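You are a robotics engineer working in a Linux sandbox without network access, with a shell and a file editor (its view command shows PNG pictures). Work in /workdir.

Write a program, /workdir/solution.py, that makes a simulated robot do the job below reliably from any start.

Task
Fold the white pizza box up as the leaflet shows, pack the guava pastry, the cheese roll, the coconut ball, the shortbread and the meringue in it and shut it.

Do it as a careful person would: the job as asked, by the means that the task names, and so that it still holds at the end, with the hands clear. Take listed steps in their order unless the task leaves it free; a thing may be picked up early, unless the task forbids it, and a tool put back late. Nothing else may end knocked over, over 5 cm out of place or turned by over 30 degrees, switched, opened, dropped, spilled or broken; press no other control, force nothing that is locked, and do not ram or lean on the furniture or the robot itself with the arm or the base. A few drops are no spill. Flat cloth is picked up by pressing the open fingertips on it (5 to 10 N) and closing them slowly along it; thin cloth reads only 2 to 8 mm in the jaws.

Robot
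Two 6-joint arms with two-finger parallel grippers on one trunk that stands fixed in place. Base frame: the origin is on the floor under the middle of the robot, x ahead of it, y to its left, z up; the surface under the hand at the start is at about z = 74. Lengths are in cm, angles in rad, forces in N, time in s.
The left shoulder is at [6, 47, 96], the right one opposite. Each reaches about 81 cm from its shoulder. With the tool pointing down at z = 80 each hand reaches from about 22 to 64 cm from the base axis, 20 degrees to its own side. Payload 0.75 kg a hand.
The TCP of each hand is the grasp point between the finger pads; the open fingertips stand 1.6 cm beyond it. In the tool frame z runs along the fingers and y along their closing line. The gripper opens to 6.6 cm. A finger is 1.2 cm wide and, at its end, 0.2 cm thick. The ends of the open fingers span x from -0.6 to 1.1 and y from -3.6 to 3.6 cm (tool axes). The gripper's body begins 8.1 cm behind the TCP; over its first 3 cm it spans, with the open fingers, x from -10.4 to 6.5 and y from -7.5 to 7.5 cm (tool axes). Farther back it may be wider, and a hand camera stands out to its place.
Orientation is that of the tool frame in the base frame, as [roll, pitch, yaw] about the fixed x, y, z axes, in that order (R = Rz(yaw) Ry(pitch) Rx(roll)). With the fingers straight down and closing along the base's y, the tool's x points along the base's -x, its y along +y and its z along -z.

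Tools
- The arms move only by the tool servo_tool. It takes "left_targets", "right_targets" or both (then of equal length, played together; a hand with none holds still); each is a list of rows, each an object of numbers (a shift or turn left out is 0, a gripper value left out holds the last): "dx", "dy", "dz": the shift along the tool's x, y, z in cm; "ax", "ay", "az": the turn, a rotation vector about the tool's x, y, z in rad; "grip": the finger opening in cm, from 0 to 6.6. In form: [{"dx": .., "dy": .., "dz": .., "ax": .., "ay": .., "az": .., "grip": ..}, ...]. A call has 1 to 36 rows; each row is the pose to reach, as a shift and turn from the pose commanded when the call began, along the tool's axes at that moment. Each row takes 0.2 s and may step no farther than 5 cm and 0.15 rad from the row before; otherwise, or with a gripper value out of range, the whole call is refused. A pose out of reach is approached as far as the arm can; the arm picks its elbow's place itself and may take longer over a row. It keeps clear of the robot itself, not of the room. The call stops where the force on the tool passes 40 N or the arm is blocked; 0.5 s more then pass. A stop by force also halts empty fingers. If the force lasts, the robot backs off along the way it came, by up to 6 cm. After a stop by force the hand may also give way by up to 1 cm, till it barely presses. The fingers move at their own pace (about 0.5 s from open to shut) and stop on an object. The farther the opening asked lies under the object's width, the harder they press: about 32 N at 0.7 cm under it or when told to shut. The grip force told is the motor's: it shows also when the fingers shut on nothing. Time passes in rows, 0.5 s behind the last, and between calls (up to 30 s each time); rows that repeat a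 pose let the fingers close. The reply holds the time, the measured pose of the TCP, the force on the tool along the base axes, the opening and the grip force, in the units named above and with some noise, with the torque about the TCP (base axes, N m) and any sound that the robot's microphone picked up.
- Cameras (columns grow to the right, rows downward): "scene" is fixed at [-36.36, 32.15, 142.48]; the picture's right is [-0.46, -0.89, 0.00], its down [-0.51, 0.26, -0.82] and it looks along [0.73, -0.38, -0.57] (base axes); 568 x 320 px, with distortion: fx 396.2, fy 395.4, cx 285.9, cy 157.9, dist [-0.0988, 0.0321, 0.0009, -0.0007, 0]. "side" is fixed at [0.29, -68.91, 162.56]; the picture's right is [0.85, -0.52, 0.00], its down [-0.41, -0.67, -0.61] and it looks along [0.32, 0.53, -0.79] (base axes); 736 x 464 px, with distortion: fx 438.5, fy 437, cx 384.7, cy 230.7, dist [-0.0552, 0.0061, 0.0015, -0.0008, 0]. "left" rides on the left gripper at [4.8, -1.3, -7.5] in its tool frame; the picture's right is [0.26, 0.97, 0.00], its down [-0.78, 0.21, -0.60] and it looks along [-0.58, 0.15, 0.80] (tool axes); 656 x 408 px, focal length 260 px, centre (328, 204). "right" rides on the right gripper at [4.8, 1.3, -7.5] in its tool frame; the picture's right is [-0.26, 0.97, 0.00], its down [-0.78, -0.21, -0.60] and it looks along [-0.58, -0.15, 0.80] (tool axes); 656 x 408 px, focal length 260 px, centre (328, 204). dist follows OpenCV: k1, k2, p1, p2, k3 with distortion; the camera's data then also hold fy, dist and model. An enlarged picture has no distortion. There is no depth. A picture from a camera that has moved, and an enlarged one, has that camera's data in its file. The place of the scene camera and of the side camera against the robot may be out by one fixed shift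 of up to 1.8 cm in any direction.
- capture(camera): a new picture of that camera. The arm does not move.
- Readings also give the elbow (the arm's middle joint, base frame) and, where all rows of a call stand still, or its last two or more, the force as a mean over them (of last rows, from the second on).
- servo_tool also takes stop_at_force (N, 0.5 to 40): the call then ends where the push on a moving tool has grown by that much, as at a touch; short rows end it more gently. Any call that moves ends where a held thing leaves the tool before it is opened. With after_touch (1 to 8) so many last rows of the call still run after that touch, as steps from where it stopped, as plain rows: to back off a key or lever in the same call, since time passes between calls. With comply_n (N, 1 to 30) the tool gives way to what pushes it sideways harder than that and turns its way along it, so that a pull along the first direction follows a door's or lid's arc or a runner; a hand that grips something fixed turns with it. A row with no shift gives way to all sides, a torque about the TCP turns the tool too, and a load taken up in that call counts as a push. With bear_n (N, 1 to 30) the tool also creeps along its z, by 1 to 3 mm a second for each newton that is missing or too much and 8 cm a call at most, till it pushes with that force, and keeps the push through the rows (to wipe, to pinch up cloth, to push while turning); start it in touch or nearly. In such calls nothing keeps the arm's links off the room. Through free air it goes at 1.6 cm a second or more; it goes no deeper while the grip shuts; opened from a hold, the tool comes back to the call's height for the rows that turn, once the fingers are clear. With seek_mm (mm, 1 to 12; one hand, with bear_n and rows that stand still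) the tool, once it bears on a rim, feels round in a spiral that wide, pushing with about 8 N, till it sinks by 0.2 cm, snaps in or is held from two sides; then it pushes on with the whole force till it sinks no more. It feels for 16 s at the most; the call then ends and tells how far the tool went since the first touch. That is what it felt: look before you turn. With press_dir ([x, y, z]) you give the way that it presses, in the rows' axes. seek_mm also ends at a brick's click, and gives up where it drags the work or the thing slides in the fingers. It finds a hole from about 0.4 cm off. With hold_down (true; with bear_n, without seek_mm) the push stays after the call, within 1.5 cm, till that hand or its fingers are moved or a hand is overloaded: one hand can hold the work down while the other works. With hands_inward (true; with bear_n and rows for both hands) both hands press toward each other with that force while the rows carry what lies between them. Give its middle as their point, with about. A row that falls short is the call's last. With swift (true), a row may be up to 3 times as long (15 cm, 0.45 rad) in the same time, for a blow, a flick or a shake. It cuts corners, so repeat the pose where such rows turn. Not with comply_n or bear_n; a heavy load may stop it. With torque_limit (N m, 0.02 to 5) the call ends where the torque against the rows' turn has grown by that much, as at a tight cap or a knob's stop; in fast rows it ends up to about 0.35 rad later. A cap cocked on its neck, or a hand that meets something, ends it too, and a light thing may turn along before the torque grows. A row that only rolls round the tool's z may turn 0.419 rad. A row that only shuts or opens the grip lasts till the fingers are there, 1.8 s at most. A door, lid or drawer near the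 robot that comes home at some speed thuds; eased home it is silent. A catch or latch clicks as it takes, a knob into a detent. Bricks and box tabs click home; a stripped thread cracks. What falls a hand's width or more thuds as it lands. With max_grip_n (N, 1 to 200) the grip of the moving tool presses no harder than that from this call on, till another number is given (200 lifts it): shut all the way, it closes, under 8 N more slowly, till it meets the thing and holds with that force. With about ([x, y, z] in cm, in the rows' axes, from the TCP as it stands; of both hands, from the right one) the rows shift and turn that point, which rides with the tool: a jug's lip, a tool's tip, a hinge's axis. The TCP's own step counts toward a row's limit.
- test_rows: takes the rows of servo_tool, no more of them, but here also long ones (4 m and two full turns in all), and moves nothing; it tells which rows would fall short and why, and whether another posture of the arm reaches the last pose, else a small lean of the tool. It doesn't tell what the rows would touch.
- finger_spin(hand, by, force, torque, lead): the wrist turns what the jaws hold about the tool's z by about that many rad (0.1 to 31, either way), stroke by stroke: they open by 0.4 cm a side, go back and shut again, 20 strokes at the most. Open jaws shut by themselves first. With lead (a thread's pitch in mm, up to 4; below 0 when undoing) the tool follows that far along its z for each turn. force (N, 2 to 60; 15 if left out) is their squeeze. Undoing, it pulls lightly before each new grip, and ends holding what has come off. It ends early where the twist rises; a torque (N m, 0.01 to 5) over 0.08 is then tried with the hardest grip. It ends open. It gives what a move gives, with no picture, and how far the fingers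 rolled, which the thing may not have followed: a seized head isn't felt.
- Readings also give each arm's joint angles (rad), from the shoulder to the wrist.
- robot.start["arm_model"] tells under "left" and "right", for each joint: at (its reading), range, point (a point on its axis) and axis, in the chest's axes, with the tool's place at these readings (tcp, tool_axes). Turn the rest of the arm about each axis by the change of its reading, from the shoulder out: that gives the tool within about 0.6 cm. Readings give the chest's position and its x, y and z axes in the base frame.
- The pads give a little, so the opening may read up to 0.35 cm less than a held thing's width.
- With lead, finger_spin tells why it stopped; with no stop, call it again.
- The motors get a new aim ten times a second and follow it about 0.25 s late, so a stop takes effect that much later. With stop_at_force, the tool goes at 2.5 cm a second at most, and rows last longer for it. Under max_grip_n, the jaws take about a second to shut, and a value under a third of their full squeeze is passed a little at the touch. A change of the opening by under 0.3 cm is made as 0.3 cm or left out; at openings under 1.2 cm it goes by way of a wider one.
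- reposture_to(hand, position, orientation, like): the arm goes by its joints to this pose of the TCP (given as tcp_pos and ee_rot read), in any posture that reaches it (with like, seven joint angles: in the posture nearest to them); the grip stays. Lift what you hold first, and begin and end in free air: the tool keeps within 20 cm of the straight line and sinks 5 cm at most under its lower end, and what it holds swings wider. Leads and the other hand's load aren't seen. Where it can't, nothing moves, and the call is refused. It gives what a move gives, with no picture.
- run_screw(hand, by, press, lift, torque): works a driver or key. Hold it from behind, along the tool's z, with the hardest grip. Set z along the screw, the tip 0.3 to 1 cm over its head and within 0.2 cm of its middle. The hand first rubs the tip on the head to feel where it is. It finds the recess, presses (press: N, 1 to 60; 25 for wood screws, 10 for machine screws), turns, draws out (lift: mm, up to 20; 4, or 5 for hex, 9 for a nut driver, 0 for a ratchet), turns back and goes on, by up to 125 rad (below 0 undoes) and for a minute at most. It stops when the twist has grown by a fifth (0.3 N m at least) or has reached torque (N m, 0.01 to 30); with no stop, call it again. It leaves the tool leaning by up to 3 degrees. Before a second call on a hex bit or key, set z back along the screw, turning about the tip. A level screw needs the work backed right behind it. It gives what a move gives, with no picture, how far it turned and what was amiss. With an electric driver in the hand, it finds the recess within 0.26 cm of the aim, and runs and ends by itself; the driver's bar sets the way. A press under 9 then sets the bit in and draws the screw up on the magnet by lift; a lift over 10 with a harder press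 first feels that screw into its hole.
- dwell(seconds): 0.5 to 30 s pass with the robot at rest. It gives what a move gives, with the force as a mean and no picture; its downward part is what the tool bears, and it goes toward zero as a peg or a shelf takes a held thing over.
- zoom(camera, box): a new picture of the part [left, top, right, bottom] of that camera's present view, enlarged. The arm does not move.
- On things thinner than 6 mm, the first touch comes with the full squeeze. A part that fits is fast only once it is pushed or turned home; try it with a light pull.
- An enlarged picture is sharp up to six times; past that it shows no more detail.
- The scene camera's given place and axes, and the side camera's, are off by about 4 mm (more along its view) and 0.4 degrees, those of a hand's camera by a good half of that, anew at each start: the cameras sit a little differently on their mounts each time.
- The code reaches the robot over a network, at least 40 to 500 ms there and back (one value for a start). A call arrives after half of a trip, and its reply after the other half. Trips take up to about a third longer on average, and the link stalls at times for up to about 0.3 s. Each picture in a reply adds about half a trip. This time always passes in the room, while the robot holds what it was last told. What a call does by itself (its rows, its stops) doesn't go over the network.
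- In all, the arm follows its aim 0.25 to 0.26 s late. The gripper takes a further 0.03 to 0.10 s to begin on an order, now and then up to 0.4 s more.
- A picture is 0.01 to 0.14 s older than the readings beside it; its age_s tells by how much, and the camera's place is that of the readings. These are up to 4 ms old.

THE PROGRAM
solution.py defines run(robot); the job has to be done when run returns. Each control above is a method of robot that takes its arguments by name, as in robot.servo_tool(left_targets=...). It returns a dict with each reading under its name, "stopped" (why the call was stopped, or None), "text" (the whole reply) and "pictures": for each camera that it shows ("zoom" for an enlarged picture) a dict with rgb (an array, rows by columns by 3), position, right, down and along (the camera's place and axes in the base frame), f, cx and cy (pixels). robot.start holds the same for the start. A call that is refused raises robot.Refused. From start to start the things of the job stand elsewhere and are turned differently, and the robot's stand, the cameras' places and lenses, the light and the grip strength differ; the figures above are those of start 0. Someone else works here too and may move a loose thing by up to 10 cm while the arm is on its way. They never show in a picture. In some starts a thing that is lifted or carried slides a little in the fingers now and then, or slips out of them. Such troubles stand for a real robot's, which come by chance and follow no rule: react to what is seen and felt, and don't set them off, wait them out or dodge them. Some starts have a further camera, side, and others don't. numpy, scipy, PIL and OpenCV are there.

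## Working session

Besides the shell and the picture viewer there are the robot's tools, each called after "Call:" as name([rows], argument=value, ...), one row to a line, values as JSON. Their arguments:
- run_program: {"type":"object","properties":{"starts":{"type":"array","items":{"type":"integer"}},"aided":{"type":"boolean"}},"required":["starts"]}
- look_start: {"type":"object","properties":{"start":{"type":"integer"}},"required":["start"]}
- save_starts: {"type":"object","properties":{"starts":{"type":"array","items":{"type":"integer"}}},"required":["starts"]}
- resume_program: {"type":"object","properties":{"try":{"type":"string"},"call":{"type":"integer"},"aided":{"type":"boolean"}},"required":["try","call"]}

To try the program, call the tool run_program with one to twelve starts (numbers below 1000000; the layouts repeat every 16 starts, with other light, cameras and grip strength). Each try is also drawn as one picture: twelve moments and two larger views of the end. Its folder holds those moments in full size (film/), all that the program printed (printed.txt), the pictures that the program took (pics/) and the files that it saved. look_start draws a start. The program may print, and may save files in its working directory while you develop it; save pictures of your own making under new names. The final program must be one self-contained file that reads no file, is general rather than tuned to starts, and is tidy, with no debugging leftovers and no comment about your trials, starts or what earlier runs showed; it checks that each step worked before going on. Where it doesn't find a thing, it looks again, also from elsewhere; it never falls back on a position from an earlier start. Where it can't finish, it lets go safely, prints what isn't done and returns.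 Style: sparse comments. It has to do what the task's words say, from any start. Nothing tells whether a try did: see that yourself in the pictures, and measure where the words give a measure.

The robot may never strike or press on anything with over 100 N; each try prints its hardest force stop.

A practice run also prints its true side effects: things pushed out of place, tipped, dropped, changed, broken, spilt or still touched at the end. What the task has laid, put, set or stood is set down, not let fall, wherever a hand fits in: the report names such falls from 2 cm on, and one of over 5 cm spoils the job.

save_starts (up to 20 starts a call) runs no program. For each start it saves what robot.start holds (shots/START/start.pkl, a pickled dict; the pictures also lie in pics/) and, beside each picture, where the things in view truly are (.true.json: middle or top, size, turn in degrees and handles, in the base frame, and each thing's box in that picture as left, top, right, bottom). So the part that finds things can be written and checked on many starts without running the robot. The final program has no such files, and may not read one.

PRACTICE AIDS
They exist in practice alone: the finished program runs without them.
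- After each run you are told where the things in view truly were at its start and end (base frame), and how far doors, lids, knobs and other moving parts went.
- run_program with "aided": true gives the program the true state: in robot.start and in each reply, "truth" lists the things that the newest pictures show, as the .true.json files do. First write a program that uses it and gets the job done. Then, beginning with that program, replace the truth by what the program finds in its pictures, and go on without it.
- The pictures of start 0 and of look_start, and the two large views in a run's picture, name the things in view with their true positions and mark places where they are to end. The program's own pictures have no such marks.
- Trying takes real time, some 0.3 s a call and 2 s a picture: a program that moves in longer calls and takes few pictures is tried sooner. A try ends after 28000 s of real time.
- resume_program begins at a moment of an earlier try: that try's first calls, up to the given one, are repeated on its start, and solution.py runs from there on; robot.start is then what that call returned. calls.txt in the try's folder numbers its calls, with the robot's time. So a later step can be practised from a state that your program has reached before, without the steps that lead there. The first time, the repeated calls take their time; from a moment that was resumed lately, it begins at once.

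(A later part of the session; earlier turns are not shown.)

Call:
run_program(starts=[11,13,8], aided=true)

```text
start 11: the program ran to its end; ended at 254 s after 123 calls; force stops 0; side effects: none; picture: runs/029_start11/film.png
truly, at the start (base frame, cm): white pizza box middle [42.0, -26.5, 74.1], turned 168.0 degrees; guava pastry middle [40.4, 18.2, 75.4], turned -109.0 degrees; white pizza box inside top [42.0, -26.6, 74.3], turned 168.0 degrees; cheese roll middle [37.8, 10.2, 75.5], turned -109.0 degrees; coconut ball middle [48.4, 14.8, 75.8], turned -114.0 degrees; shortbread middle [47.8, 5.9, 75.3], turned -114.0 degrees; meringue middle [56.3, 11.3, 75.9], turned -112.0 degrees; white pizza box right front ear middle [31.2, -11.8, 74.1], turned to -0.0 degrees (shut 90.0, open 0.0); white pizza box right side middle [28.7, -23.8, 74.1], turned to 0.0 degrees (shut 90.0, open 0.0); white pizza box front wall middle [44.5, -14.6, 74.1], turned to -0.0 degrees (shut 90.0, open 0.0); white pizza box wall top middle [45.0, -12.0, 74.1], turned to -0.0 degrees (shut 90.0, open 0.0); white pizza box inner wall middle [45.5, -9.3, 74.1], turned to 0.0 degrees (shut 90.0, open 0.0); baking sheet middle [46.7, 10.9, 74.4], turned -113.0 degrees; white pizza box right back ear middle [26.3, -35.5, 74.1], turned to 0.0 degrees (shut 90.0, open 0.0); white pizza box back wall middle [39.6, -38.3, 74.1], turned to -0.0 degrees (shut 90.0, open 0.0); white pizza box left front ear middle [57.8, -17.2, 74.1], turned to -0.0 degrees (shut 90.0, open 0.0)
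truly, at the end (base frame, cm): white pizza box middle [42.1, -44.7, 74.2], turned -177.0 degrees; guava pastry middle [40.4, 18.2, 75.4], turned -109.0 degrees; white pizza box inside top [42.1, -44.9, 74.3], turned -177.0 degrees; cheese roll middle [37.8, 10.2, 75.5], turned -109.0 degrees; coconut ball middle [48.4, 14.8, 75.8], turned -114.0 degrees; shortbread middle [47.8, 5.9, 75.3], turned -114.0 degrees; meringue middle [56.3, 11.3, 75.9], turned -112.0 degrees; white pizza box inner wall middle [41.1, -27.3, 74.2], turned to -0.6 degrees (shut 90.0, open 0.0); white pizza box wall top middle [41.3, -29.9, 74.2], turned to 1.1 degrees (shut 90.0, open 0.0); white pizza box front wall middle [41.4, -32.7, 74.2], turned to -0.1 degrees (shut 90.0, open 0.0); white pizza box left front ear middle [51.3, -33.5, 77.4], turned to 61.4 degrees (shut 90.0, open 0.0); white pizza box right front ear middle [31.9, -34.6, 77.4], turned to 62.7 degrees (shut 90.0, open 0.0); white pizza box left side middle [54.3, -44.1, 76.3], turned to 64.6 degrees (shut 90.0, open 0.0); white pizza box right side middle [30.0, -45.4, 76.4], turned to 67.9 degrees (shut 90.0, open 0.0); white pizza box left back ear middle [52.6, -54.6, 77.4], turned to 64.6 degrees (shut 90.0, open 0.0); white pizza box right back ear middle [32.8, -55.9, 77.3], turned to 61.1 degrees (shut 90.0, open 0.0)
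truly, parts that move: white pizza box right front ear turns from 90 (shut) to 0 (open) degrees: -0 at the start, -3.5 to 125.7 on the way, 62.7 at the end; white pizza box right side turns from 90 (shut) to 0 (open) degrees: 0 at the start, 0 to 135.6 on the way, 67.9 at the end; white pizza box front wall turns from 90 (shut) to 0 (open) degrees: -0 at the start, -0.1 to 0.6 on the way, -0.1 at the end; white pizza box wall top turns from 90 (shut) to 0 (open) degrees: -0 at the start, -0 to 12.9 on the way, 1.1 at the end; white pizza box inner wall turns from 90 (shut) to 0 (open) degrees: 0 at the start, -0.8 to 13 on the way, -0.6 at the end; white pizza box right back ear turns from 90 (shut) to 0 (open) degrees: 0 at the start, -3.5 to 122.2 on the way, 61.1 at the end; white pizza box back wall turns from 90 (shut) to 0 (open) degrees: -0 at the start, -2.1 to 0.2 on the way, -0 at the end; white pizza box left front ear turns from 90 (shut) to 0 (open) degrees: -0 at the start, -4 to 121.8 on the way, 61.4 at the end

start 13: the program ran to its end; ended at 102 s after 42 calls; force stops 0; side effects: none; picture: runs/029_start13/film.png
truly, at the start (base frame, cm): white pizza box middle [28.2, -24.5, 74.1], turned -172.0 degrees; guava pastry middle [46.9, 13.3, 75.4], turned 109.0 degrees; white pizza box inside top [28.3, -24.7, 74.3], turned -172.0 degrees; cheese roll middle [43.9, 21.2, 75.5], turned 109.0 degrees; coconut ball middle [38.5, 11.0, 75.8], turned 104.0 degrees; shortbread middle [33.4, 18.4, 75.3], turned 104.0 degrees; meringue middle [30.1, 8.8, 75.9], turned 106.0 degrees; baking sheet middle [37.4, 15.1, 74.4], turned 105.0 degrees; white pizza box left side middle [41.7, -22.5, 74.1], turned to 0.0 degrees (shut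 90.0, open 0.0); white pizza box left front ear middle [39.9, -10.4, 74.1], turned to -0.0 degrees (shut 90.0, open 0.0); white pizza box left back ear middle [43.4, -34.4, 74.1], turned to 0.0 degrees (shut 90.0, open 0.0); leaflet middle [62.2, -31.3, 87.3], turned -84.0 degrees; white pizza box front wall middle [26.5, -12.6, 74.1], turned to -0.0 degrees (shut 90.0, open 0.0); white pizza box back wall middle [30.0, -36.5, 74.1], turned to -0.0 degrees (shut 90.0, open 0.0); white pizza box inner wall middle [25.7, -7.2, 74.1], turned to 0.0 degrees (shut 90.0, open 0.0); white pizza box wall top middle [26.1, -9.9, 74.1], turned to -0.0 degrees (shut 90.0, open 0.0)
truly, at the end (base frame, cm): white pizza box middle [31.3, -35.4, 74.1], turned -173.0 degrees; guava pastry middle [46.9, 13.3, 75.4], turned 109.0 degrees; white pizza box inside top [31.3, -35.6, 74.3], turned -173.0 degrees; cheese roll middle [43.9, 21.2, 75.5], turned 109.0 degrees; coconut ball middle [38.5, 11.0, 75.8], turned 104.0 degrees; shortbread middle [33.4, 18.4, 75.3], turned 104.0 degrees; meringue middle [30.1, 8.8, 75.9], turned 106.0 degrees; white pizza box left side middle [43.8, -33.8, 76.1], turned to 53.7 degrees (shut 90.0, open 0.0); white pizza box left front ear middle [42.2, -21.7, 76.1], turned to 0.0 degrees (shut 90.0, open 0.0); white pizza box left back ear middle [45.2, -45.8, 76.1], turned to 0.2 degrees (shut 90.0, open 0.0); white pizza box front wall middle [29.8, -23.4, 74.2], turned to 0.1 degrees (shut 90.0, open 0.0); white pizza box back wall middle [32.8, -47.4, 74.2], turned to 0.0 degrees (shut 90.0, open 0.0); white pizza box wall top middle [29.4, -20.7, 74.2], turned to -0.0 degrees (shut 90.0, open 0.0); leaflet middle [62.2, -31.3, 87.3], turned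 -84.0 degrees; white pizza box inner wall middle [29.1, -18.0, 74.2], turned to -0.0 degrees (shut 90.0, open 0.0); baking sheet middle [37.4, 15.1, 74.4], turned 105.0 degrees
truly, parts that move: white pizza box left side turns from 90 (shut) to 0 (open) degrees: 0 at the start, 0 to 106.7 on the way, 53.7 at the end; white pizza box left front ear turns from 90 (shut) to 0 (open) degrees: -0 at the start, -0 to -0 on the way, 0 at the end; white pizza box left back ear turns from 90 (shut) to 0 (open) degrees: 0 at the start, 0 to 0.2 on the way, 0.2 at the end; white pizza box front wall turns from 90 (shut) to 0 (open) degrees: -0 at the start, -0 to 0.2 on the way, 0.1 at the end; white pizza box back wall turns from 90 (shut) to 0 (open) degrees: -0 at the start, -0 to 0.1 on the way, 0 at the end; white pizza box inner wall turns from 90 (shut) to 0 (open) degrees: 0 at the start, 0 to 0 on the way, -0 at the end; white pizza box wall top turns from 90 (shut) to 0 (open) degrees: -0 at the start, -0 to -0 on the way, -0 at the end; white pizza box right side turns from 90 (shut) to 0 (open) degrees: 0 at the start, 0 to 0.2 on the way, 0.2 at the end

start 8: the program ran to its end; ended at 268 s after 117 calls; force stops 0; side effects: none; picture: runs/029_start8/film.png
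truly, at the start (base frame, cm): white pizza box middle [43.4, -13.2, 74.1], turned -178.0 degrees; guava pastry middle [43.5, 31.8, 75.4], turned 164.0 degrees; white pizza box inside top [43.4, -13.4, 74.3], turned -178.0 degrees; cheese roll middle [35.3, 33.9, 75.5], turned 164.0 degrees; coconut ball middle [40.5, 23.6, 75.8], turned 159.0 degrees; shortbread middle [31.5, 23.7, 75.3], turned 159.0 degrees; meringue middle [37.4, 15.5, 75.9], turned 161.0 degrees; white pizza box right front ear middle [29.4, -1.5, 74.1], turned to -0.0 degrees (shut 90.0, open 0.0); white pizza box front wall middle [43.0, -1.1, 74.1], turned to -0.0 degrees (shut 90.0, open 0.0); white pizza box right side middle [29.9, -13.7, 74.1], turned to 0.0 degrees (shut 90.0, open 0.0); white pizza box wall top middle [42.9, 1.6, 74.1], turned to -0.0 degrees (shut 90.0, open 0.0); white pizza box inner wall middle [42.8, 4.3, 74.1], turned to 0.0 degrees (shut 90.0, open 0.0); white pizza box right back ear middle [30.3, -25.7, 74.1], turned to 0.0 degrees (shut 90.0, open 0.0); white pizza box back wall middle [43.9, -25.3, 74.1], turned to -0.0 degrees (shut 90.0, open 0.0); white pizza box left front ear middle [56.5, -0.5, 74.1], turned to -0.0 degrees (shut 90.0, open 0.0); white pizza box left side middle [57.0, -12.7, 74.1], turned to 0.0 degrees (shut 90.0, open 0.0)
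truly, at the end (base frame, cm): white pizza box middle [45.0, -34.2, 74.2], turned -179.0 degrees; guava pastry middle [43.5, 31.8, 75.4], turned 164.0 degrees; white pizza box inside top [45.0, -34.3, 74.3], turned -179.0 degrees; cheese roll middle [35.3, 33.9, 75.5], turned 164.0 degrees; coconut ball middle [40.5, 23.6, 75.8], turned 159.0 degrees; shortbread middle [31.5, 23.7, 75.3], turned 159.0 degrees; meringue middle [37.4, 15.5, 75.9], turned 161.0 degrees; white pizza box inner wall middle [44.8, -18.7, 77.0], turned to 1.4 degrees (shut 90.0, open 0.0); white pizza box wall top middle [44.8, -19.6, 74.5], turned to 69.8 degrees (shut 90.0, open 0.0); white pizza box front wall middle [44.9, -22.1, 74.1], turned to 0.0 degrees (shut 90.0, open 0.0); white pizza box left front ear middle [54.7, -23.4, 77.4], turned to 62.8 degrees (shut 90.0, open 0.0); white pizza box right front ear middle [35.3, -23.8, 77.4], turned to 65.6 degrees (shut 90.0, open 0.0); white pizza box left side middle [57.2, -34.0, 76.3], turned to 64.2 degrees (shut 90.0, open 0.0); white pizza box right side middle [32.9, -34.3, 76.4], turned to 67.6 degrees (shut 90.0, open 0.0); leaflet middle [73.7, -20.5, 87.3], turned -98.0 degrees; white pizza box left back ear middle [55.1, -44.5, 77.4], turned to 65.4 degrees (shut 90.0, open 0.0)
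truly, parts that move: white pizza box right front ear turns from 90 (shut) to 0 (open) degrees: -0 at the start, -8.1 to 127.3 on the way, 65.6 at the end; white pizza box front wall turns from 90 (shut) to 0 (open) degrees: -0 at the start, -0.3 to 0.3 on the way, 0 at the end; white pizza box right side turns from 90 (shut) to 0 (open) degrees: 0 at the start, 0 to 138.8 on the way, 67.6 at the end; white pizza box wall top turns from 90 (shut) to 0 (open) degrees: -0 at the start, -0 to 129.7 on the way, 69.8 at the end; white pizza box inner wall turns from 90 (shut) to 0 (open) degrees: 0 at the start, -0.7 to 14.7 on the way, 1.4 at the end; white pizza box right back ear turns from 90 (shut) to 0 (open) degrees: 0 at the start, -8 to 121.5 on the way, 62 at the end; white pizza box back wall turns from 90 (shut) to 0 (open) degrees: -0 at the start, -0.1 to 0.2 on the way, -0.1 at the end; white pizza box left front ear turns from 90 (shut) to 0 (open) degrees: -0 at the start, -3.7 to 121 on the way, 62.8 at the end
```

```bash
cd /workdir; grep -v '^survey\|^press\|^close\|^up' runs/029_start11/log.txt | cut -c1-175 | sed -n '8,62p'; echo; grep -v '^survey' runs/029_start13/log.txt | cut -c1-175 | tail -n +8 | grep -v '^  File\|^    [a-z~]' | head -40
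```

```text
--- side+
   ok r #14 n109 s0.94 u0 at(41.5 -26.5 -12.2) off(-0.5 0.0 -0.2) 
tilt      #17 t33 r (8.3 0.0 0.3) (13.8 -0.0 2.3) e(-0.1 0.0 -0.1) F(12 3 17) w5.94/12 box(40.6 -26.2 -12.0 0.0 0.0) side+=29
tilt      #18 t34 r (8.2 0.1 0.3) (10.7 0.1 3.0) e(-0.5 0.1 -0.7) F(4 2 18) w3.67/0 box(40.5 -26.2 -12.0 0.0 0.0) side+=8
   ok r #20 n103 s0.94 u6 at(39.7 -26.3 -11.8) off(-0.5 0.0 -0.8) side+=8
tilt      #23 t43 r (9.2 0.1 0.3) (14.2 0.0 2.1) e(-0.4 0.0 -0.2) F(9 3 16) w5.26/8 box(39.0 -26.0 -11.0 0.0 0.0) side+=32
tilt      #24 t45 r (9.3 -0.0 0.4) (12.3 -0.1 3.6) e(0.0 -0.1 -0.1) F(8 3 18) w4.43/8 box(38.3 -25.8 -12.0 0.0 0.0) side+=55
   NO r #26 n12 s0.13 u0 at(40.0 -26.2 -12.3) off(2.1 -0.2 -1.3) side+=29!23
   ok r #26 n93 s0.91 u1 at(37.3 -26.0 -11.5) off(-0.6 0.0 -0.5) side+=23
tilt      #29 t55 r (9.5 -0.0 0.3) (14.4 -0.0 2.1) e(-0.2 -0.0 -0.2) F(8 4 10) w5.22/6 box(37.7 -26.0 -11.0 0.0 0.0) side+=53
tilt      #30 t57 r (9.6 -0.2 0.4) (12.2 -0.2 3.3) e(0.1 -0.2 -0.3) F(6 2 15) w3.96/9 box(36.3 -25.7 -12.0 0.0 0.0) side+=73
   ok r #32 n71 s0.89 u5 at(35.3 -25.6 -12.0) off(-0.5 0.1 -1.0) side+=31
tilt      #35 t66 r (9.3 -0.2 0.3) (13.3 -0.2 1.7) e(-0.4 -0.2 -0.3) F(5 3 10) w4.25/3 box(34.8 -25.7 -11.0 0.0 0.0) side+=59
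tilt      #36 t68 r (9.0 -0.3 0.4) (11.4 -0.3 3.0) e(0.0 -0.3 -0.1) F(4 -1 18) w3.53/8 box(33.8 -25.3 -12.0 0.0 0.0) side+=84
   NO r #38 n77 s0.13 u3 at(36.9 -25.8 -12.2) off(3.4 -0.4 -0.2) side+=41
   ok r #38 n117 s0.88 u1 at(33.0 -25.4 -12.0) off(-0.5 0.0 -0.0) side+=41
sweep 2.6 140 #39 t79 r (8.7 -0.1 0.5) (9.7 -0.1 1.7) e(0.0 0.0 0.0) F(0 -1 3) w1.51/2 box(33.4 -25.4 -12.0 0.0 0.0) side+=136 fear+=-4 bear+=-4 stopped in row 25 (right hand)
   NO r #41 n30 s0.41 u4 at(31.5 -25.1 -14.1) off(-0.7 -0.1 -2.1) side+=84!70
   NO r #41 n61 s0.18 u1 at(57.4 -5.7 15.1) off(25.2 19.3 27.1) side+=69
   ok r #43 n264 s0.93 u1 at(31.7 -24.9 -11.0) off(-0.7 0.1 -0.0) side+=68
done      #43 t87 r (-1.8 -0.5 29.1) (-0.5 -6.9 29.1) e(-0.1 -0.3 0.1) F(3 5 2) w6.55/0 box(32.4 -25.0 -11.0 0.1 0.0) side+=70
--- side-
   ok r #45 n159 s1.00 u2 at(31.9 -25.0 -11.5) off(-0.5 -0.0 -0.5) side+=70
shifted   #48 t99 r (7.7 -3.0 7.1) (14.3 -2.9 7.0) e(-0.5 0.1 -0.8) F(-0 -0 -4) w6.59/0 box(41.3 -28.8 1.0 0.1 0.0) side+=71
   ok r #49 n141 s0.99 u0 at(40.7 -28.9 0.1) off(-0.6 -0.1 -0.9) 
   ok r #51 n146 s0.96 u1 at(40.7 -29.0 0.3) off(-0.6 -0.2 -0.7) 
tilt      #54 t107 r (-14.7 0.1 2.5) (-8.9 0.1 0.3) e(-0.6 0.1 -0.0) F(-14 -0 24) w6.26/13 box(41.8 -28.9 1.0 0.0 0.0) side-=32 side+=70
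tilt      #55 t109 r (-12.4 0.2 4.5) (-8.9 0.2 0.4) e(-0.6 0.2 -0.0) F(-10 -1 23) w5.40/7 box(41.8 -28.9 1.0 0.0 0.0) side-=70 side+=70
   ok r #57 n120 s0.95 u1 at(41.7 -29.1 -0.0) off(-0.6 -0.2 -1.0) side-=33
sweep 2.2 140 #58 t119 r (-10.0 0.0 1.4) (-9.2 0.0 0.4) e(-0.3 0.0 -0.1) F(-9 -0 23) w1.26/0 box(42.4 -28.9 1.0 0.0 0.0) side-=136 fear-=-4 bear-=-4 side+=70
   NO r #60 n92 s0.59 u1 at(41.3 -29.1 -0.3) off(-1.8 -0.3 -0.3) side-=81!71
   ok r #60 n145 s0.86 u1 at(42.5 -29.1 -0.0) off(-0.6 -0.3 -0.0) side-=70
done      #60 t122 r (-16.3 -0.0 7.3) (-9.7 -0.0 7.3) e(0.0 -0.0 0.0) F(-0 -0 -5) w6.59/0 box(43.1 -28.8 0.0 0.1 0.0) side-=71 side+=70
--- fear+
   ok r #62 n82 s1.00 u0 at(42.5 -29.0 -0.4) off(-0.6 -0.2 -0.4) 
ear       #63 t134 r (8.2 7.6 0.5) (9.5 5.9 0.2) e(-0.2 0.1 -0.0) F(-2 0 24) w2.23/0 box(43.0 -28.7 1.0 0.0 0.0) fear+=122 side+=66 side-=71
   ok r #65 n103 s0.84 u1 at(43.0 -29.2 -0.2) off(-0.2 -0.2 -0.2) side+=70!65 fear+=60
done      #65 t137 r (8.2 11.9 7.2) (9.3 5.5 6.6) e(-0.0 -0.4 -0.7) F(-1 0 -4) w6.59/0 box(43.2 -29.0 0.0 0.0 0.0) fear+=63 side+=65 side-=71
--- fear-
   ok r #67 n169 s0.76 u0 at(42.7 -29.2 -0.2) off(-0.5 -0.2 -0.2) side+=69!65
ear       #68 t145 r (-8.4 7.6 0.5) (-9.8 5.9 0.3) e(0.0 0.2 -0.0) F(6 6 7) w2.23/0 box(43.1 -28.8 0.0 0.0 0.0) fear-=126 side-=72 fear+=62 side+=65
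   ok r #70 n333 s0.90 u5 at(42.3 -29.5 -0.0) off(-0.5 -0.3 -1.0) side-=68 fear-=64
done      #70 t148 r (-8.2 12.4 8.1) (-9.3 6.0 7.4) e(0.1 -0.0 0.2) F(-1 -1 -5) w6.55/0 box(42.8 -29.2 1.0 0.0 0.0) fear-=64 side-=68 fear+=62 side+=65
--- bear-
   ok r #72 n176 s0.99 u2 at(42.3 -29.4 0.0) off(-0.5 -0.2 -1.0) 
ear       #73 t156 r (-9.6 -6.3 0.3) (-8.2 -8.1 0.5) e(0.2 -0.6 -0.0) F(6 -4 21) w2.20/0 box(43.0 -29.4 1.0 0.0 0.0) bear-=122 side-=72 fear-=64 side+=65
   ok r #75 n244 s0.98 u2 at(42.0 -28.8 -0.9) off(-0.6 -0.3 -0.9) bear-=62
done      #75 t158 r (-9.4 -6.4 7.4) (-8.2 -12.8 7.9) e(-0.0 0.2 0.1) F(-1 1 -5) w6.59/0 box(42.6 -28.5 0.0 0.1 0.0) bear-=62 side-=68 fear-=64 side+=65
--- bear+
   ok r #77 n90 s0.94 u1 at(42.1 -28.7 -1.0) off(-0.5 -0.2 -1.0) side+=66
ear       #78 t166 r (9.4 -5.8 0.3) (8.0 -7.5 0.5) e(-0.4 -0.0 -0.0) F(-10 -4 24) w2.23/0 box(42.4 -28.8 -1.0 0.0 0.0) bear+=128 side+=65 fear+=62 bear-=62 side-=68
   ok r #80 n83 s1.00 u0 at(42.2 -28.6 -1.2) off(-0.5 -0.2 -1.2) bear+=65
done      #80 t169 r (9.5 -5.8 6.7) (8.4 -12.2 7.3) e(-0.2 0.0 -0.6) F(0 -0 -4) w6.55/0 box(42.7 -28.4 0.0 0.0 0.0) bear+=66 side+=65 bear-=62 fear+=62 side-=68
--- inner
   ok r #82 n128 s0.93 u2 at(42.2 -28.5 -1.1) off(-0.5 -0.1 -1.1) 

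--- side+
   ok r #14 n105 s0.94 u0 at(27.8 -23.7 10.1) off(-0.4 0.8 2.1) 
press     #15 t36 r (9.4 -0.1 0.2) (15.9 -0.2 -0.0) e(0.6 -0.1 -0.0) F(14 2 22) w6.50/0 box(28.1 -24.5 8.0 0.0 0.0) 
close     #16 t38 r (9.3 -0.1 0.3) (15.5 -0.1 0.0) e(0.4 -0.1 0.0) F(10 0 13) w6.21/13 box(27.8 -24.6 8.0 0.0 0.0) 
tilt      #17 t40 r (8.3 -0.0 0.3) (12.3 -0.1 1.6) e(-0.8 -0.1 -0.4) F(1 -0 15) w4.16/0 box(26.8 -24.5 7.0 0.0 0.0) side+=5
up        #18 t43 r (8.1 -0.1 7.1) (14.6 -0.1 7.0) e(-0.2 -0.1 -0.2) F(-1 -0 -3) w6.59/0 box(26.4 -24.6 8.0 0.0 0.0) side+=5
   ok r #19 n104 s0.94 u4 at(25.9 -23.9 9.3) off(-0.5 0.7 1.3) side+=4
press     #20 t47 r (9.5 -0.1 0.3) (16.0 -0.1 0.1) e(0.7 -0.1 0.0) F(13 2 20) w6.50/0 box(26.4 -24.6 7.0 0.0 0.0) side+=5
close     #21 t49 r (9.1 -0.1 0.2) (15.5 -0.1 0.0) e(0.3 -0.1 -0.0) F(8 2 14) w6.40/14 box(26.0 -24.7 8.0 0.0 0.0) side+=5
tilt      #22 t51 r (8.3 -0.1 0.3) (13.5 -0.2 2.2) e(-0.2 -0.2 -0.2) F(7 2 13) w5.52/5 box(24.4 -24.7 7.0 0.0 0.0) side+=30
tilt      #23 t54 r (8.3 -0.1 0.4) (11.3 -0.2 3.7) e(0.0 -0.1 -0.2) F(4 3 17) w4.46/8 box(23.4 -24.8 6.0 0.0 0.0) side+=50
up        #24 t58 r (8.2 0.0 7.2) (14.8 0.0 7.2) e(-0.1 0.0 -0.0) F(-1 -0 -5) w6.59/0 box(23.3 -24.9 6.0 0.0 0.0) side+=21
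   NO r #25 n17 s0.13 u3 at(27.3 -23.3 8.3) off(4.0 1.6 2.3) side+=29!21
   ok r #25 n93 s0.93 u1 at(22.9 -24.1 7.9) off(-0.4 0.8 1.9) side+=21
   ok r #27 n68 s1.00 u0 at(22.9 -24.2 8.1) off(-0.4 0.7 2.1) 
shifted   #29 t72 r (2.8 3.8 6.7) (2.9 -2.7 6.6) e(-0.1 0.5 -0.1) F(-1 -1 -4) w6.59/0 box(35.4 -34.0 5.0 0.0 0.0) side+=21
   ok r #30 n53 s1.00 u1 at(35.2 -33.1 6.7) off(-0.2 0.9 1.7) 
   ok r #32 n105 s0.93 u0 at(35.3 -32.9 6.3) off(-0.1 1.1 1.3) 
press     #33 t81 r (9.2 -0.0 0.2) (15.8 -0.1 0.0) e(-0.3 -0.0 -0.1) F(1 -1 26) w6.59/0 box(35.4 -34.0 5.0 0.0 0.0) side+=21
close     #34 t82 r (9.2 -0.0 0.3) (15.5 -0.0 0.1) e(-0.1 -0.0 -0.0) F(7 1 17) w6.21/9 box(35.4 -34.0 5.0 0.0 0.0) side+=21
tilt      #35 t84 r (9.4 -0.0 0.3) (14.6 -0.1 2.2) e(-0.3 -0.0 -0.1) F(6 0 14) w5.50/6 box(35.4 -34.0 5.0 0.0 0.0) side+=51
tilt      #36 t87 r (9.7 -0.0 0.4) (12.6 -0.0 3.6) e(0.1 -0.0 -0.2) F(8 0 16) w4.30/7 box(35.0 -34.0 4.0 0.0 0.0) side+=81
up        #37 t91 r (9.4 0.0 7.0) (16.0 0.0 7.0) e(-0.1 0.0 -0.3) F(-1 1 -4) w6.59/0 box(34.0 -34.5 6.0 0.0 0.0) side+=40
   ok r #38 n134 s0.92 u3 at(33.9 -33.6 7.5) off(-0.1 0.9 1.5) side+=42
sweep 2.7 140 #39 t97 r (8.2 0.0 0.3) (10.8 -0.0 1.6) e(0.0 0.0 0.0) F(7 -0 10) w2.90/0 box(33.8 -34.5 5.0 0.0 0.0) side+=107 right hand out of reach, approached as far as the
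up        #40 t99 r (5.0 -0.4 4.6) (11.1 -0.4 7.2) e(-1.4 -0.4 -1.5) F(-1 -1 -5) w6.59/0 box(31.3 -35.4 7.0 0.0 0.0) side+=54
   NO r #41 n26 s0.24 u1 at(34.4 -33.8 8.5) off(3.1 1.6 1.5) side+=71!54
   NO r #41 n33 s0.08 u2 at(55.3 -25.2 24.1) off(24.0 10.2 17.1) side+=75!54
 opening):
       ~~~~~~~~~~~^^^^^^^^^^^^^^^^^^^^^^^^^^^^^^^^^^^^^
           ~~~~~~~~~^^^^^^^^^^^^^^^^^^^^^^^^^^^^^^^^^^^^^^^^^^^^^^^^^^^^^^^^^^^^^^^^^^
                 ~~~~~~~~~~~~~~~~~~~~~^^^^^^^^^^^^^^^^^^^^^^
           ~~~~~~~~~~~~^^
Refused: row 1 steps farther than a row can; nothing moved

end 07:57:40 181 cpu 8
```

```bash
cd /workdir; ls; ls dev exp; wc -l dev/*.py
```

```text
all_scene.png
dev
exp
pics
runs
shots
solution.py
start0
v.png
dev:
__pycache__
an1.py
an2.py
an3.py
an4.py
arm.py
base0.py
dbg.py
fingerfit.py
fit0.py
fold.py
hands.py
last.sh
lay.py
model.py
mosaic.npy
rig.py
scene.py
sheet.py
sim.py
tracing.py
util.py

exp:
ear.py
find.py
reach.py
roll.py
roll2.py
t1.py
t2.py
t3.py
   20 dev/an1.py
   38 dev/an2.py
   19 dev/an3.py
    9 dev/an4.py
  116 dev/arm.py
   29 dev/base0.py
  112 dev/dbg.py
   42 dev/fingerfit.py
   37 dev/fit0.py
  166 dev/fold.py
  226 dev/hands.py
   20 dev/lay.py
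  192 dev/model.py
  284 dev/rig.py
   49 dev/scene.py
   16 dev/sheet.py
  129 dev/sim.py
   23 dev/tracing.py
   29 dev/util.py
 1556 total
```

```bash
cd /workdir; cat dev/model.py dev/arm.py
```

```text
import numpy as np
import cv2
from scipy.spatial.transform import Rotation as Rot

THICK = 0.28
UP = np.array([0.0, 0.0, 1.0])


def rv(v):
    return Rot.from_rotvec(v).as_matrix()


def rvec(R):
    return Rot.from_matrix(R).as_rotvec()


def frame(R=np.eye(3), p=(0, 0, 0)):
    T = np.eye(4)
    T[:3, :3], T[:3, 3] = R, p
    return T


def apply(T, P):
    return np.asarray(P, float) @ T[:3, :3].T + T[:3, 3]


def turn_about(point, vec):
    R = rv(vec)
    return frame(R, np.asarray(point, float) - R @ np.asarray(point, float))


def both(half):
    return half + [(-x, y) for x, y in half[::-1]]


def make_panels():
    """name: (parent, point on the crease, way the panel lies from it, flat outline)"""
    p = {
        'base': (None, (0, 0), (0, 1), both([(11.15, -9.65), (11.15, 9.65)])),
        'front': ('base', (0, 9.65), (0, 1), both([(11.25, 9.65), (11.25, 14.45)])),
        'top': ('front', (0, 14.45), (0, 1), both([(10.87, 14.45), (10.85, 15.14)])),
        'inner': ('top', (0, 15.14), (0, 1), both([(10.85, 15.14), (10.55, 19.72)])),
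        'back': ('base', (0, -9.65), (0, -1), both([(11.15, -14.45), (11.15, -9.65)])),
        'lid': ('back', (0, -14.45), (0, -1), both([(10.7, -32.78), (10.7, -14.45)])),
        'flap': ('lid', (0, -32.78), (0, -1), both([(9.03, -36.9), (10.22, -32.78)])),
    }
    wing = [(10.7, -32.22), (14.7, -30.7), (14.7, -19.55), (13.95, -18.0), (13.1, -16.75),
            (12.25, -15.85), (11.45, -15.3), (10.7, -15.12)]
    front_ear = [(11.45, 9.32), (15.73, 9.32), (15.73, 13.27), (14.7, 15.3), (11.45, 15.3)]
    back_ear = [(11.45, -14.95), (14.75, -14.95), (15.73, -12.95), (15.73, -9.32), (11.45, -9.32)]
    side = [(11.15, -9.38), (15.95, -9.38), (15.95, 9.38), (11.15, 9.38)]
    for s, n in ((1, '+'), (-1, '-')):
        def put(poly):
            return [(s * x, y) for x, y in poly[::s]]
        p['side' + n] = ('base', (s * 11.15, 0), (s, 0), put(side))
        p['fear' + n] = ('side' + n, (s * 13.6, 9.32), (0, 1), put(front_ear))
        p['bear' + n] = ('side' + n, (s * 13.6, -9.32), (0, -1), put(back_ear))
        p['wing' + n] = ('lid', (s * 10.65, -23.6), (s, 0), put(wing))
    return p


PANELS = make_panels()
SLOTS = [[(s * x, y) for x, y in [(4.34, 8.75), (4.34, 9.2), (7.96, 9.2), (7.96, 8.75)][::s]]
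         for s in (1, -1)]


def panel_frames(folds):
    """Where each panel's flat coordinates lie in the box frame, for folds in degrees."""
    F = {'base': frame(p=(0, 0, THICK / 2))}
    for name, (parent, point, way, _) in PANELS.items():
        if parent:
            axis = np.array([way[1], -way[0], 0.0]) * np.radians(folds.get(name, 0.0))
            F[name] = F[parent] @ turn_about((*point, 0), axis)
    return F


def make_prisms():
    out = {}
    for name, (_, _, _, poly) in PANELS.items():
        a = np.array(poly)
        d = np.roll(a, -1, 0) - a
        n = np.c_[d[:, 1], -d[:, 0], 0 * d[:, 0]] / np.linalg.norm(d, axis=1)[:, None]
        out[name] = (np.vstack([UP, -UP, n]), np.r_[THICK / 2, THICK / 2, (n[:, :2] * a).sum(1)])
    return out


PRISMS = make_prisms()


def cast(F, eye, rays):
    """Depth, panel number and face normal where each ray meets the box."""
    depth = np.full(len(rays), np.inf)
    which = np.full(len(rays), -1)
    face = np.zeros(len(rays), int)
    normal = np.zeros((len(rays), 3))
    for k, (name, (n, d)) in enumerate(PRISMS.items()):
        n = n @ F[name][:3, :3].T
        gap = d + n @ (F[name][:3, 3] - eye)
        rate = rays @ n.T
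        t = gap / np.where(abs(rate) < 1e-9, 1e-9, rate)
        entry = np.where(rate < 0, t, -np.inf)
        near, far = entry.max(1), np.where(rate >= 0, t, np.inf).min(1)
        hit = (near < far) & (near > 0) & (near < depth)
        depth[hit], which[hit], face[hit] = near[hit], k, entry.argmax(1)[hit]
        normal[hit] = n[face[hit]]
    return depth, which, face, normal


def make_samples(step=0.45):
    names, pts, outs, slot = [], [], [], []
    polys = [(n, v[3], False) for n, v in PANELS.items()] + [('base', s, True) for s in SLOTS]
    for name, poly, is_slot in polys:
        a = np.array(poly)
        for p, q in zip(a, np.roll(a, -1, 0)):
            length = np.linalg.norm(q - p)
            n = max(1, int(length / step))
            for u in (np.arange(n) + 0.5) / n:
                names.append(name)
                pts.append([*(p + u * (q - p)), 0])
                outs.append([(q - p)[1] / length, -(q - p)[0] / length, 0])
                slot.append(is_slot)
    index = np.array([list(PANELS).index(n) for n in names])
    return index, np.array(pts), np.array(outs), np.array(slot)


S_PANEL, S_POINT, S_OUT, S_SLOT = make_samples()


class View:
    """A picture with its camera; pose is the camera's frame (right, down, along)."""

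    def __init__(self, pic):
        self.rgb = np.asarray(pic['rgb'])
        self.h, self.w = self.rgb.shape[:2]
        self.K = np.array([[pic['f'], 0, pic['cx'] - 0.5],
                           [0, pic.get('fy', pic['f']), pic['cy'] - 0.5], [0, 0, 1.0]])
        self.dist = np.array(pic['dist'] if pic.get('dist') is not None else np.zeros(5), float)
        axes = np.c_[pic['right'], pic['down'], pic['along']]
        self.pose = frame(Rot.from_matrix(axes).as_matrix(), pic['position'])

    def project(self, pose, P):
        Q = (np.asarray(P, float) - pose[:3, 3]) @ pose[:3, :3]
        z = np.maximum(Q[..., 2], 1e-3)
        x, y = Q[..., 0] / z, Q[..., 1] / z
        k1, k2, p1, p2, k3 = self.dist
        r = np.minimum(x * x + y * y, 2.0)
        g = 1 + r * (k1 + r * (k2 + r * k3))
        x, y = x * g + 2 * p1 * x * y + p2 * (r + 2 * x * x), y * g + p1 * (r + 2 * y * y) + 2 * p2 * x * y
        return np.stack([self.K[0, 2] + self.K[0, 0] * x, self.K[1, 2] + self.K[1, 1] * y], -1)

    def rays(self, pose, uv):
        xy = cv2.undistortPoints(np.asarray(uv, float).reshape(-1, 1, 2), self.K, self.dist)[:, 0]
        d = np.c_[xy, np.ones(len(xy))] @ pose[:3, :3].T
        return d / np.linalg.norm(d, axis=1)[:, None]

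    def inside(self, uv, margin=2):
        return ((uv[..., 0] >= margin) & (uv[..., 0] < self.w - 1 - margin)
                & (uv[..., 1] >= margin) & (uv[..., 1] < self.h - 1 - margin))


def place_samples(F, index, local):
    M = np.array([F[n] for n in PANELS])[index]
    return np.einsum('nij,nj->ni', M[:, :3, :3], local) + M[:, :3, 3]


def visible_edges(view, pose, folds):
    """Edge points of the faces that the camera sees: panel, flat place, pixel, normal, kind."""
    F = panel_frames(folds)
    eye = pose[:3, 3]
    facing = np.array([np.sign((eye - F[n][:3, 3]) @ F[n][:3, 2]) for n in PANELS])
    local = S_POINT + np.outer(facing[S_PANEL], UP) * THICK / 2
    P = place_samples(F, S_PANEL, local)
    uv = view.project(pose, P)
    along = view.project(pose, place_samples(F, S_PANEL, local + 0.05 * np.cross(UP, S_OUT))) - uv
    out = view.project(pose, place_samples(F, S_PANEL, local + 0.05 * S_OUT)) - uv
    n = np.c_[along[:, 1], -along[:, 0]] / (np.linalg.norm(along, axis=1)[:, None] + 1e-9)
    n *= np.sign((n * out).sum(1))[:, None]
    keep = np.flatnonzero(view.inside(uv) & ((P - eye) @ pose[:3, 2] > 2))
    if not len(keep):
        return S_PANEL[keep], local[keep], uv[keep], n[keep], keep
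    _, which, face, normal = cast(F, eye, view.rays(pose, uv[keep] - 1.2 * n[keep]))
    d1, _, face1, normal1 = cast(F, eye, view.rays(pose, uv[keep] + 1.2 * n[keep]))
    d2, _, _, _ = cast(F, eye, view.rays(pose, uv[keep] + (2 + view.K[0, 0] * THICK / np.linalg.norm(P[keep] - eye, axis=1))[:, None] * n[keep]))
    own = (which == S_PANEL[keep]) & (face < 2)
    behind = d1 - np.linalg.norm(P[keep] - eye, axis=1)
    free = np.isinf(d1) | ((face1 >= 2) & np.isinf(d2)) | S_SLOT[keep]
    step = (behind > 1.0) | (face1 >= 2)
    bend = (normal * normal1).sum(1) < 0.8
    kind = np.where(free, 0, np.where(step, 1, np.where(bend, 2, -1)))
    ok = own & (kind >= 0)
    keep = keep[ok]
    return S_PANEL[keep], local[keep], uv[keep], n[keep], kind[ok]
from model import *

TABLE = 74.0
TIP = np.array([0.3, 0.0, 1.6])
DOWN = np.diag([-1.0, 1.0, -1.0])
JOINTS = [0, 1, 3, 4, 5, 6]
STIFFNESS = 100 * np.array([74.0, 230, 222, 47, 170, 10])
MOUNT = {'left': frame(rv([-0.543, -0.418, 1.264]), [4.76, -1.258, -7.504]),
         'right': frame(rv([-0.448, -0.582, 1.760]), [4.775, 1.262, -7.464])}


def inv(T):
    return frame(T[:3, :3].T, -T[:3, :3].T @ T[:3, 3])


def gap(A, B):
    """Shift and turn that take pose A to pose B, in the outer frame's axes."""
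    return np.r_[B[:3, 3] - A[:3, 3], rvec(B[:3, :3] @ A[:3, :3].T)]


def nudge(T, d):
    return frame(rv(d[3:]) @ T[:3, :3], T[:3, 3] + d[:3])


class Arm:
    """Kinematics of one arm. Poses are those of the point between the fingertips."""

    def __init__(self, side, start):
        m = start['arm_model'][side]
        chest = frame(np.array(start['chest axes']).T, start['chest position'])
        self.side = side
        self.at = np.array(m['at'])[JOINTS]
        self.range = np.array(m['range'])[JOINTS]
        self.point = apply(chest, np.array(m['point'])[JOINTS])
        self.axis = np.array(m['axis'])[JOINTS] @ chest[:3, :3].T
        self.axis /= np.linalg.norm(self.axis, axis=1)[:, None]
        self.cross = [np.cross(np.eye(3), a) for a in self.axis]
        self.home = chest @ frame(Rot.from_matrix(np.array(m['tool_axes']).T).as_matrix(), m['tcp'])
        self.cal = np.zeros(15)
        self.band = np.radians([0.2, 0.55, 0.5, 0.25, 0.2, 0.35])
        self.bias = np.zeros(6)
        self.doubt = np.tile(np.diag(np.radians([0.4, 0.15]) ** 2), (6, 1, 1))
        self.read(start)
        self.settle()
        self.grip = self.opening

    def settle(self):
        """Take the reading as the command, as the robot does after a stop."""
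        self.aim, self.sent = self.q.copy(), self.chain(self.q)[0]
        self.way, self.push, self.led = np.zeros(6), np.zeros(6), np.zeros(6)
        self.doubt[:, 0, 0] += np.radians(0.4) ** 2

    def lead(self, q, push):
        """How far the joints' commands must lie ahead for a force and torque at the tips."""
        if not push.any():
            return np.zeros(6)
        T, J, _ = self.chain(q)
        return J.T @ np.r_[push[:3], push[3:] + np.cross(T[:3, :3] @ TIP, push[:3])] / STIFFNESS

    def chain(self, q):
        R, p = np.eye(3), np.zeros(3)
        axes, points = np.zeros((6, 3)), np.zeros((6, 3))
        for i, a in enumerate(q - self.at):
            axes[i], points[i] = R @ self.axis[i], R @ self.point[i] + p
            K = self.cross[i]
            R = R @ (np.eye(3) + np.sin(a) * K + (1 - np.cos(a)) * K @ K)
            p = points[i] - R @ self.point[i]
        T = frame(R, p) @ self.home
        return T, np.vstack([np.cross(axes, T[:3, 3] - points).T, axes.T]), points

    def invert(self, T, q, steps=12):
        for _ in range(steps):
            now, J, _ = self.chain(q)
            e = gap(now, T) * [1, 1, 1, 20, 20, 20]
            if e @ e < 1e-5:
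                break
            J = J * np.array([1, 1, 1, 20, 20, 20])[:, None]
            step = np.linalg.solve(J.T @ J + 0.05 * np.eye(6), J.T @ e)
            q = q + step / max(1.0, abs(step).max() / 0.4)
        return q, np.linalg.norm(e)

    def read(self, reply):
        s = self.side
        T = frame(Rot.from_euler('xyz', reply[s + '_ee_rot']).as_matrix(), reply[s + '_tcp_pos'])
        joints = np.array(reply[s + '_joint angles'])[JOINTS]
        self.q = (joints + self.invert(T, joints)[0]) / 2
        self.opening = reply[s + '_opening']
        self.force = np.array(reply[s + '_wrist_force'])

    def tool(self, q, cal=None):
        cal = self.cal if cal is None else cal
        return frame(p=cal[12:]) @ self.chain(q + cal[:6])[0]

    def camera(self, cal=None):
        cal = self.cal if cal is None else cal
        return self.tool(self.q, cal) @ nudge(MOUNT[self.side], np.r_[cal[6:9], cal[9:12]])

    def pose(self, q=None):
        return self.tool(self.q if q is None else q) @ frame(p=TIP)

    def solve(self, T, q, steps=12):
        q, miss = self.invert(frame(p=-self.cal[12:]) @ T @ frame(p=-TIP), q + self.cal[:6], steps)
        return q - self.cal[:6], miss

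    def allows(self, q):
        return bool((q > self.range[:, 0] + 0.04).all() and (q < self.range[:, 1] - 0.04).all() and q[2] > 0.36)

    def posture(self, T):
        """Joint angles for a pose with the elbow up and the wrist not flipped, or None."""
        wrist = T[:3, 3] - 21.6 * T[:3, 2] - self.point[1]
        swing = np.arctan2(wrist[1], wrist[0]) * np.sign(self.axis[0][2])
        q = np.array([swing, 0.3, 1.3, 0.0, 1.5, 0.0])
        q[5] = rvec(self.pose(q)[:3, :3].T @ T[:3, :3])[2]
        q, miss = self.solve(T, q, 40)
        q[5] = (q[5] + np.pi) % (2 * np.pi) - np.pi
        return q if miss < 0.1 and self.allows(q) else None
```

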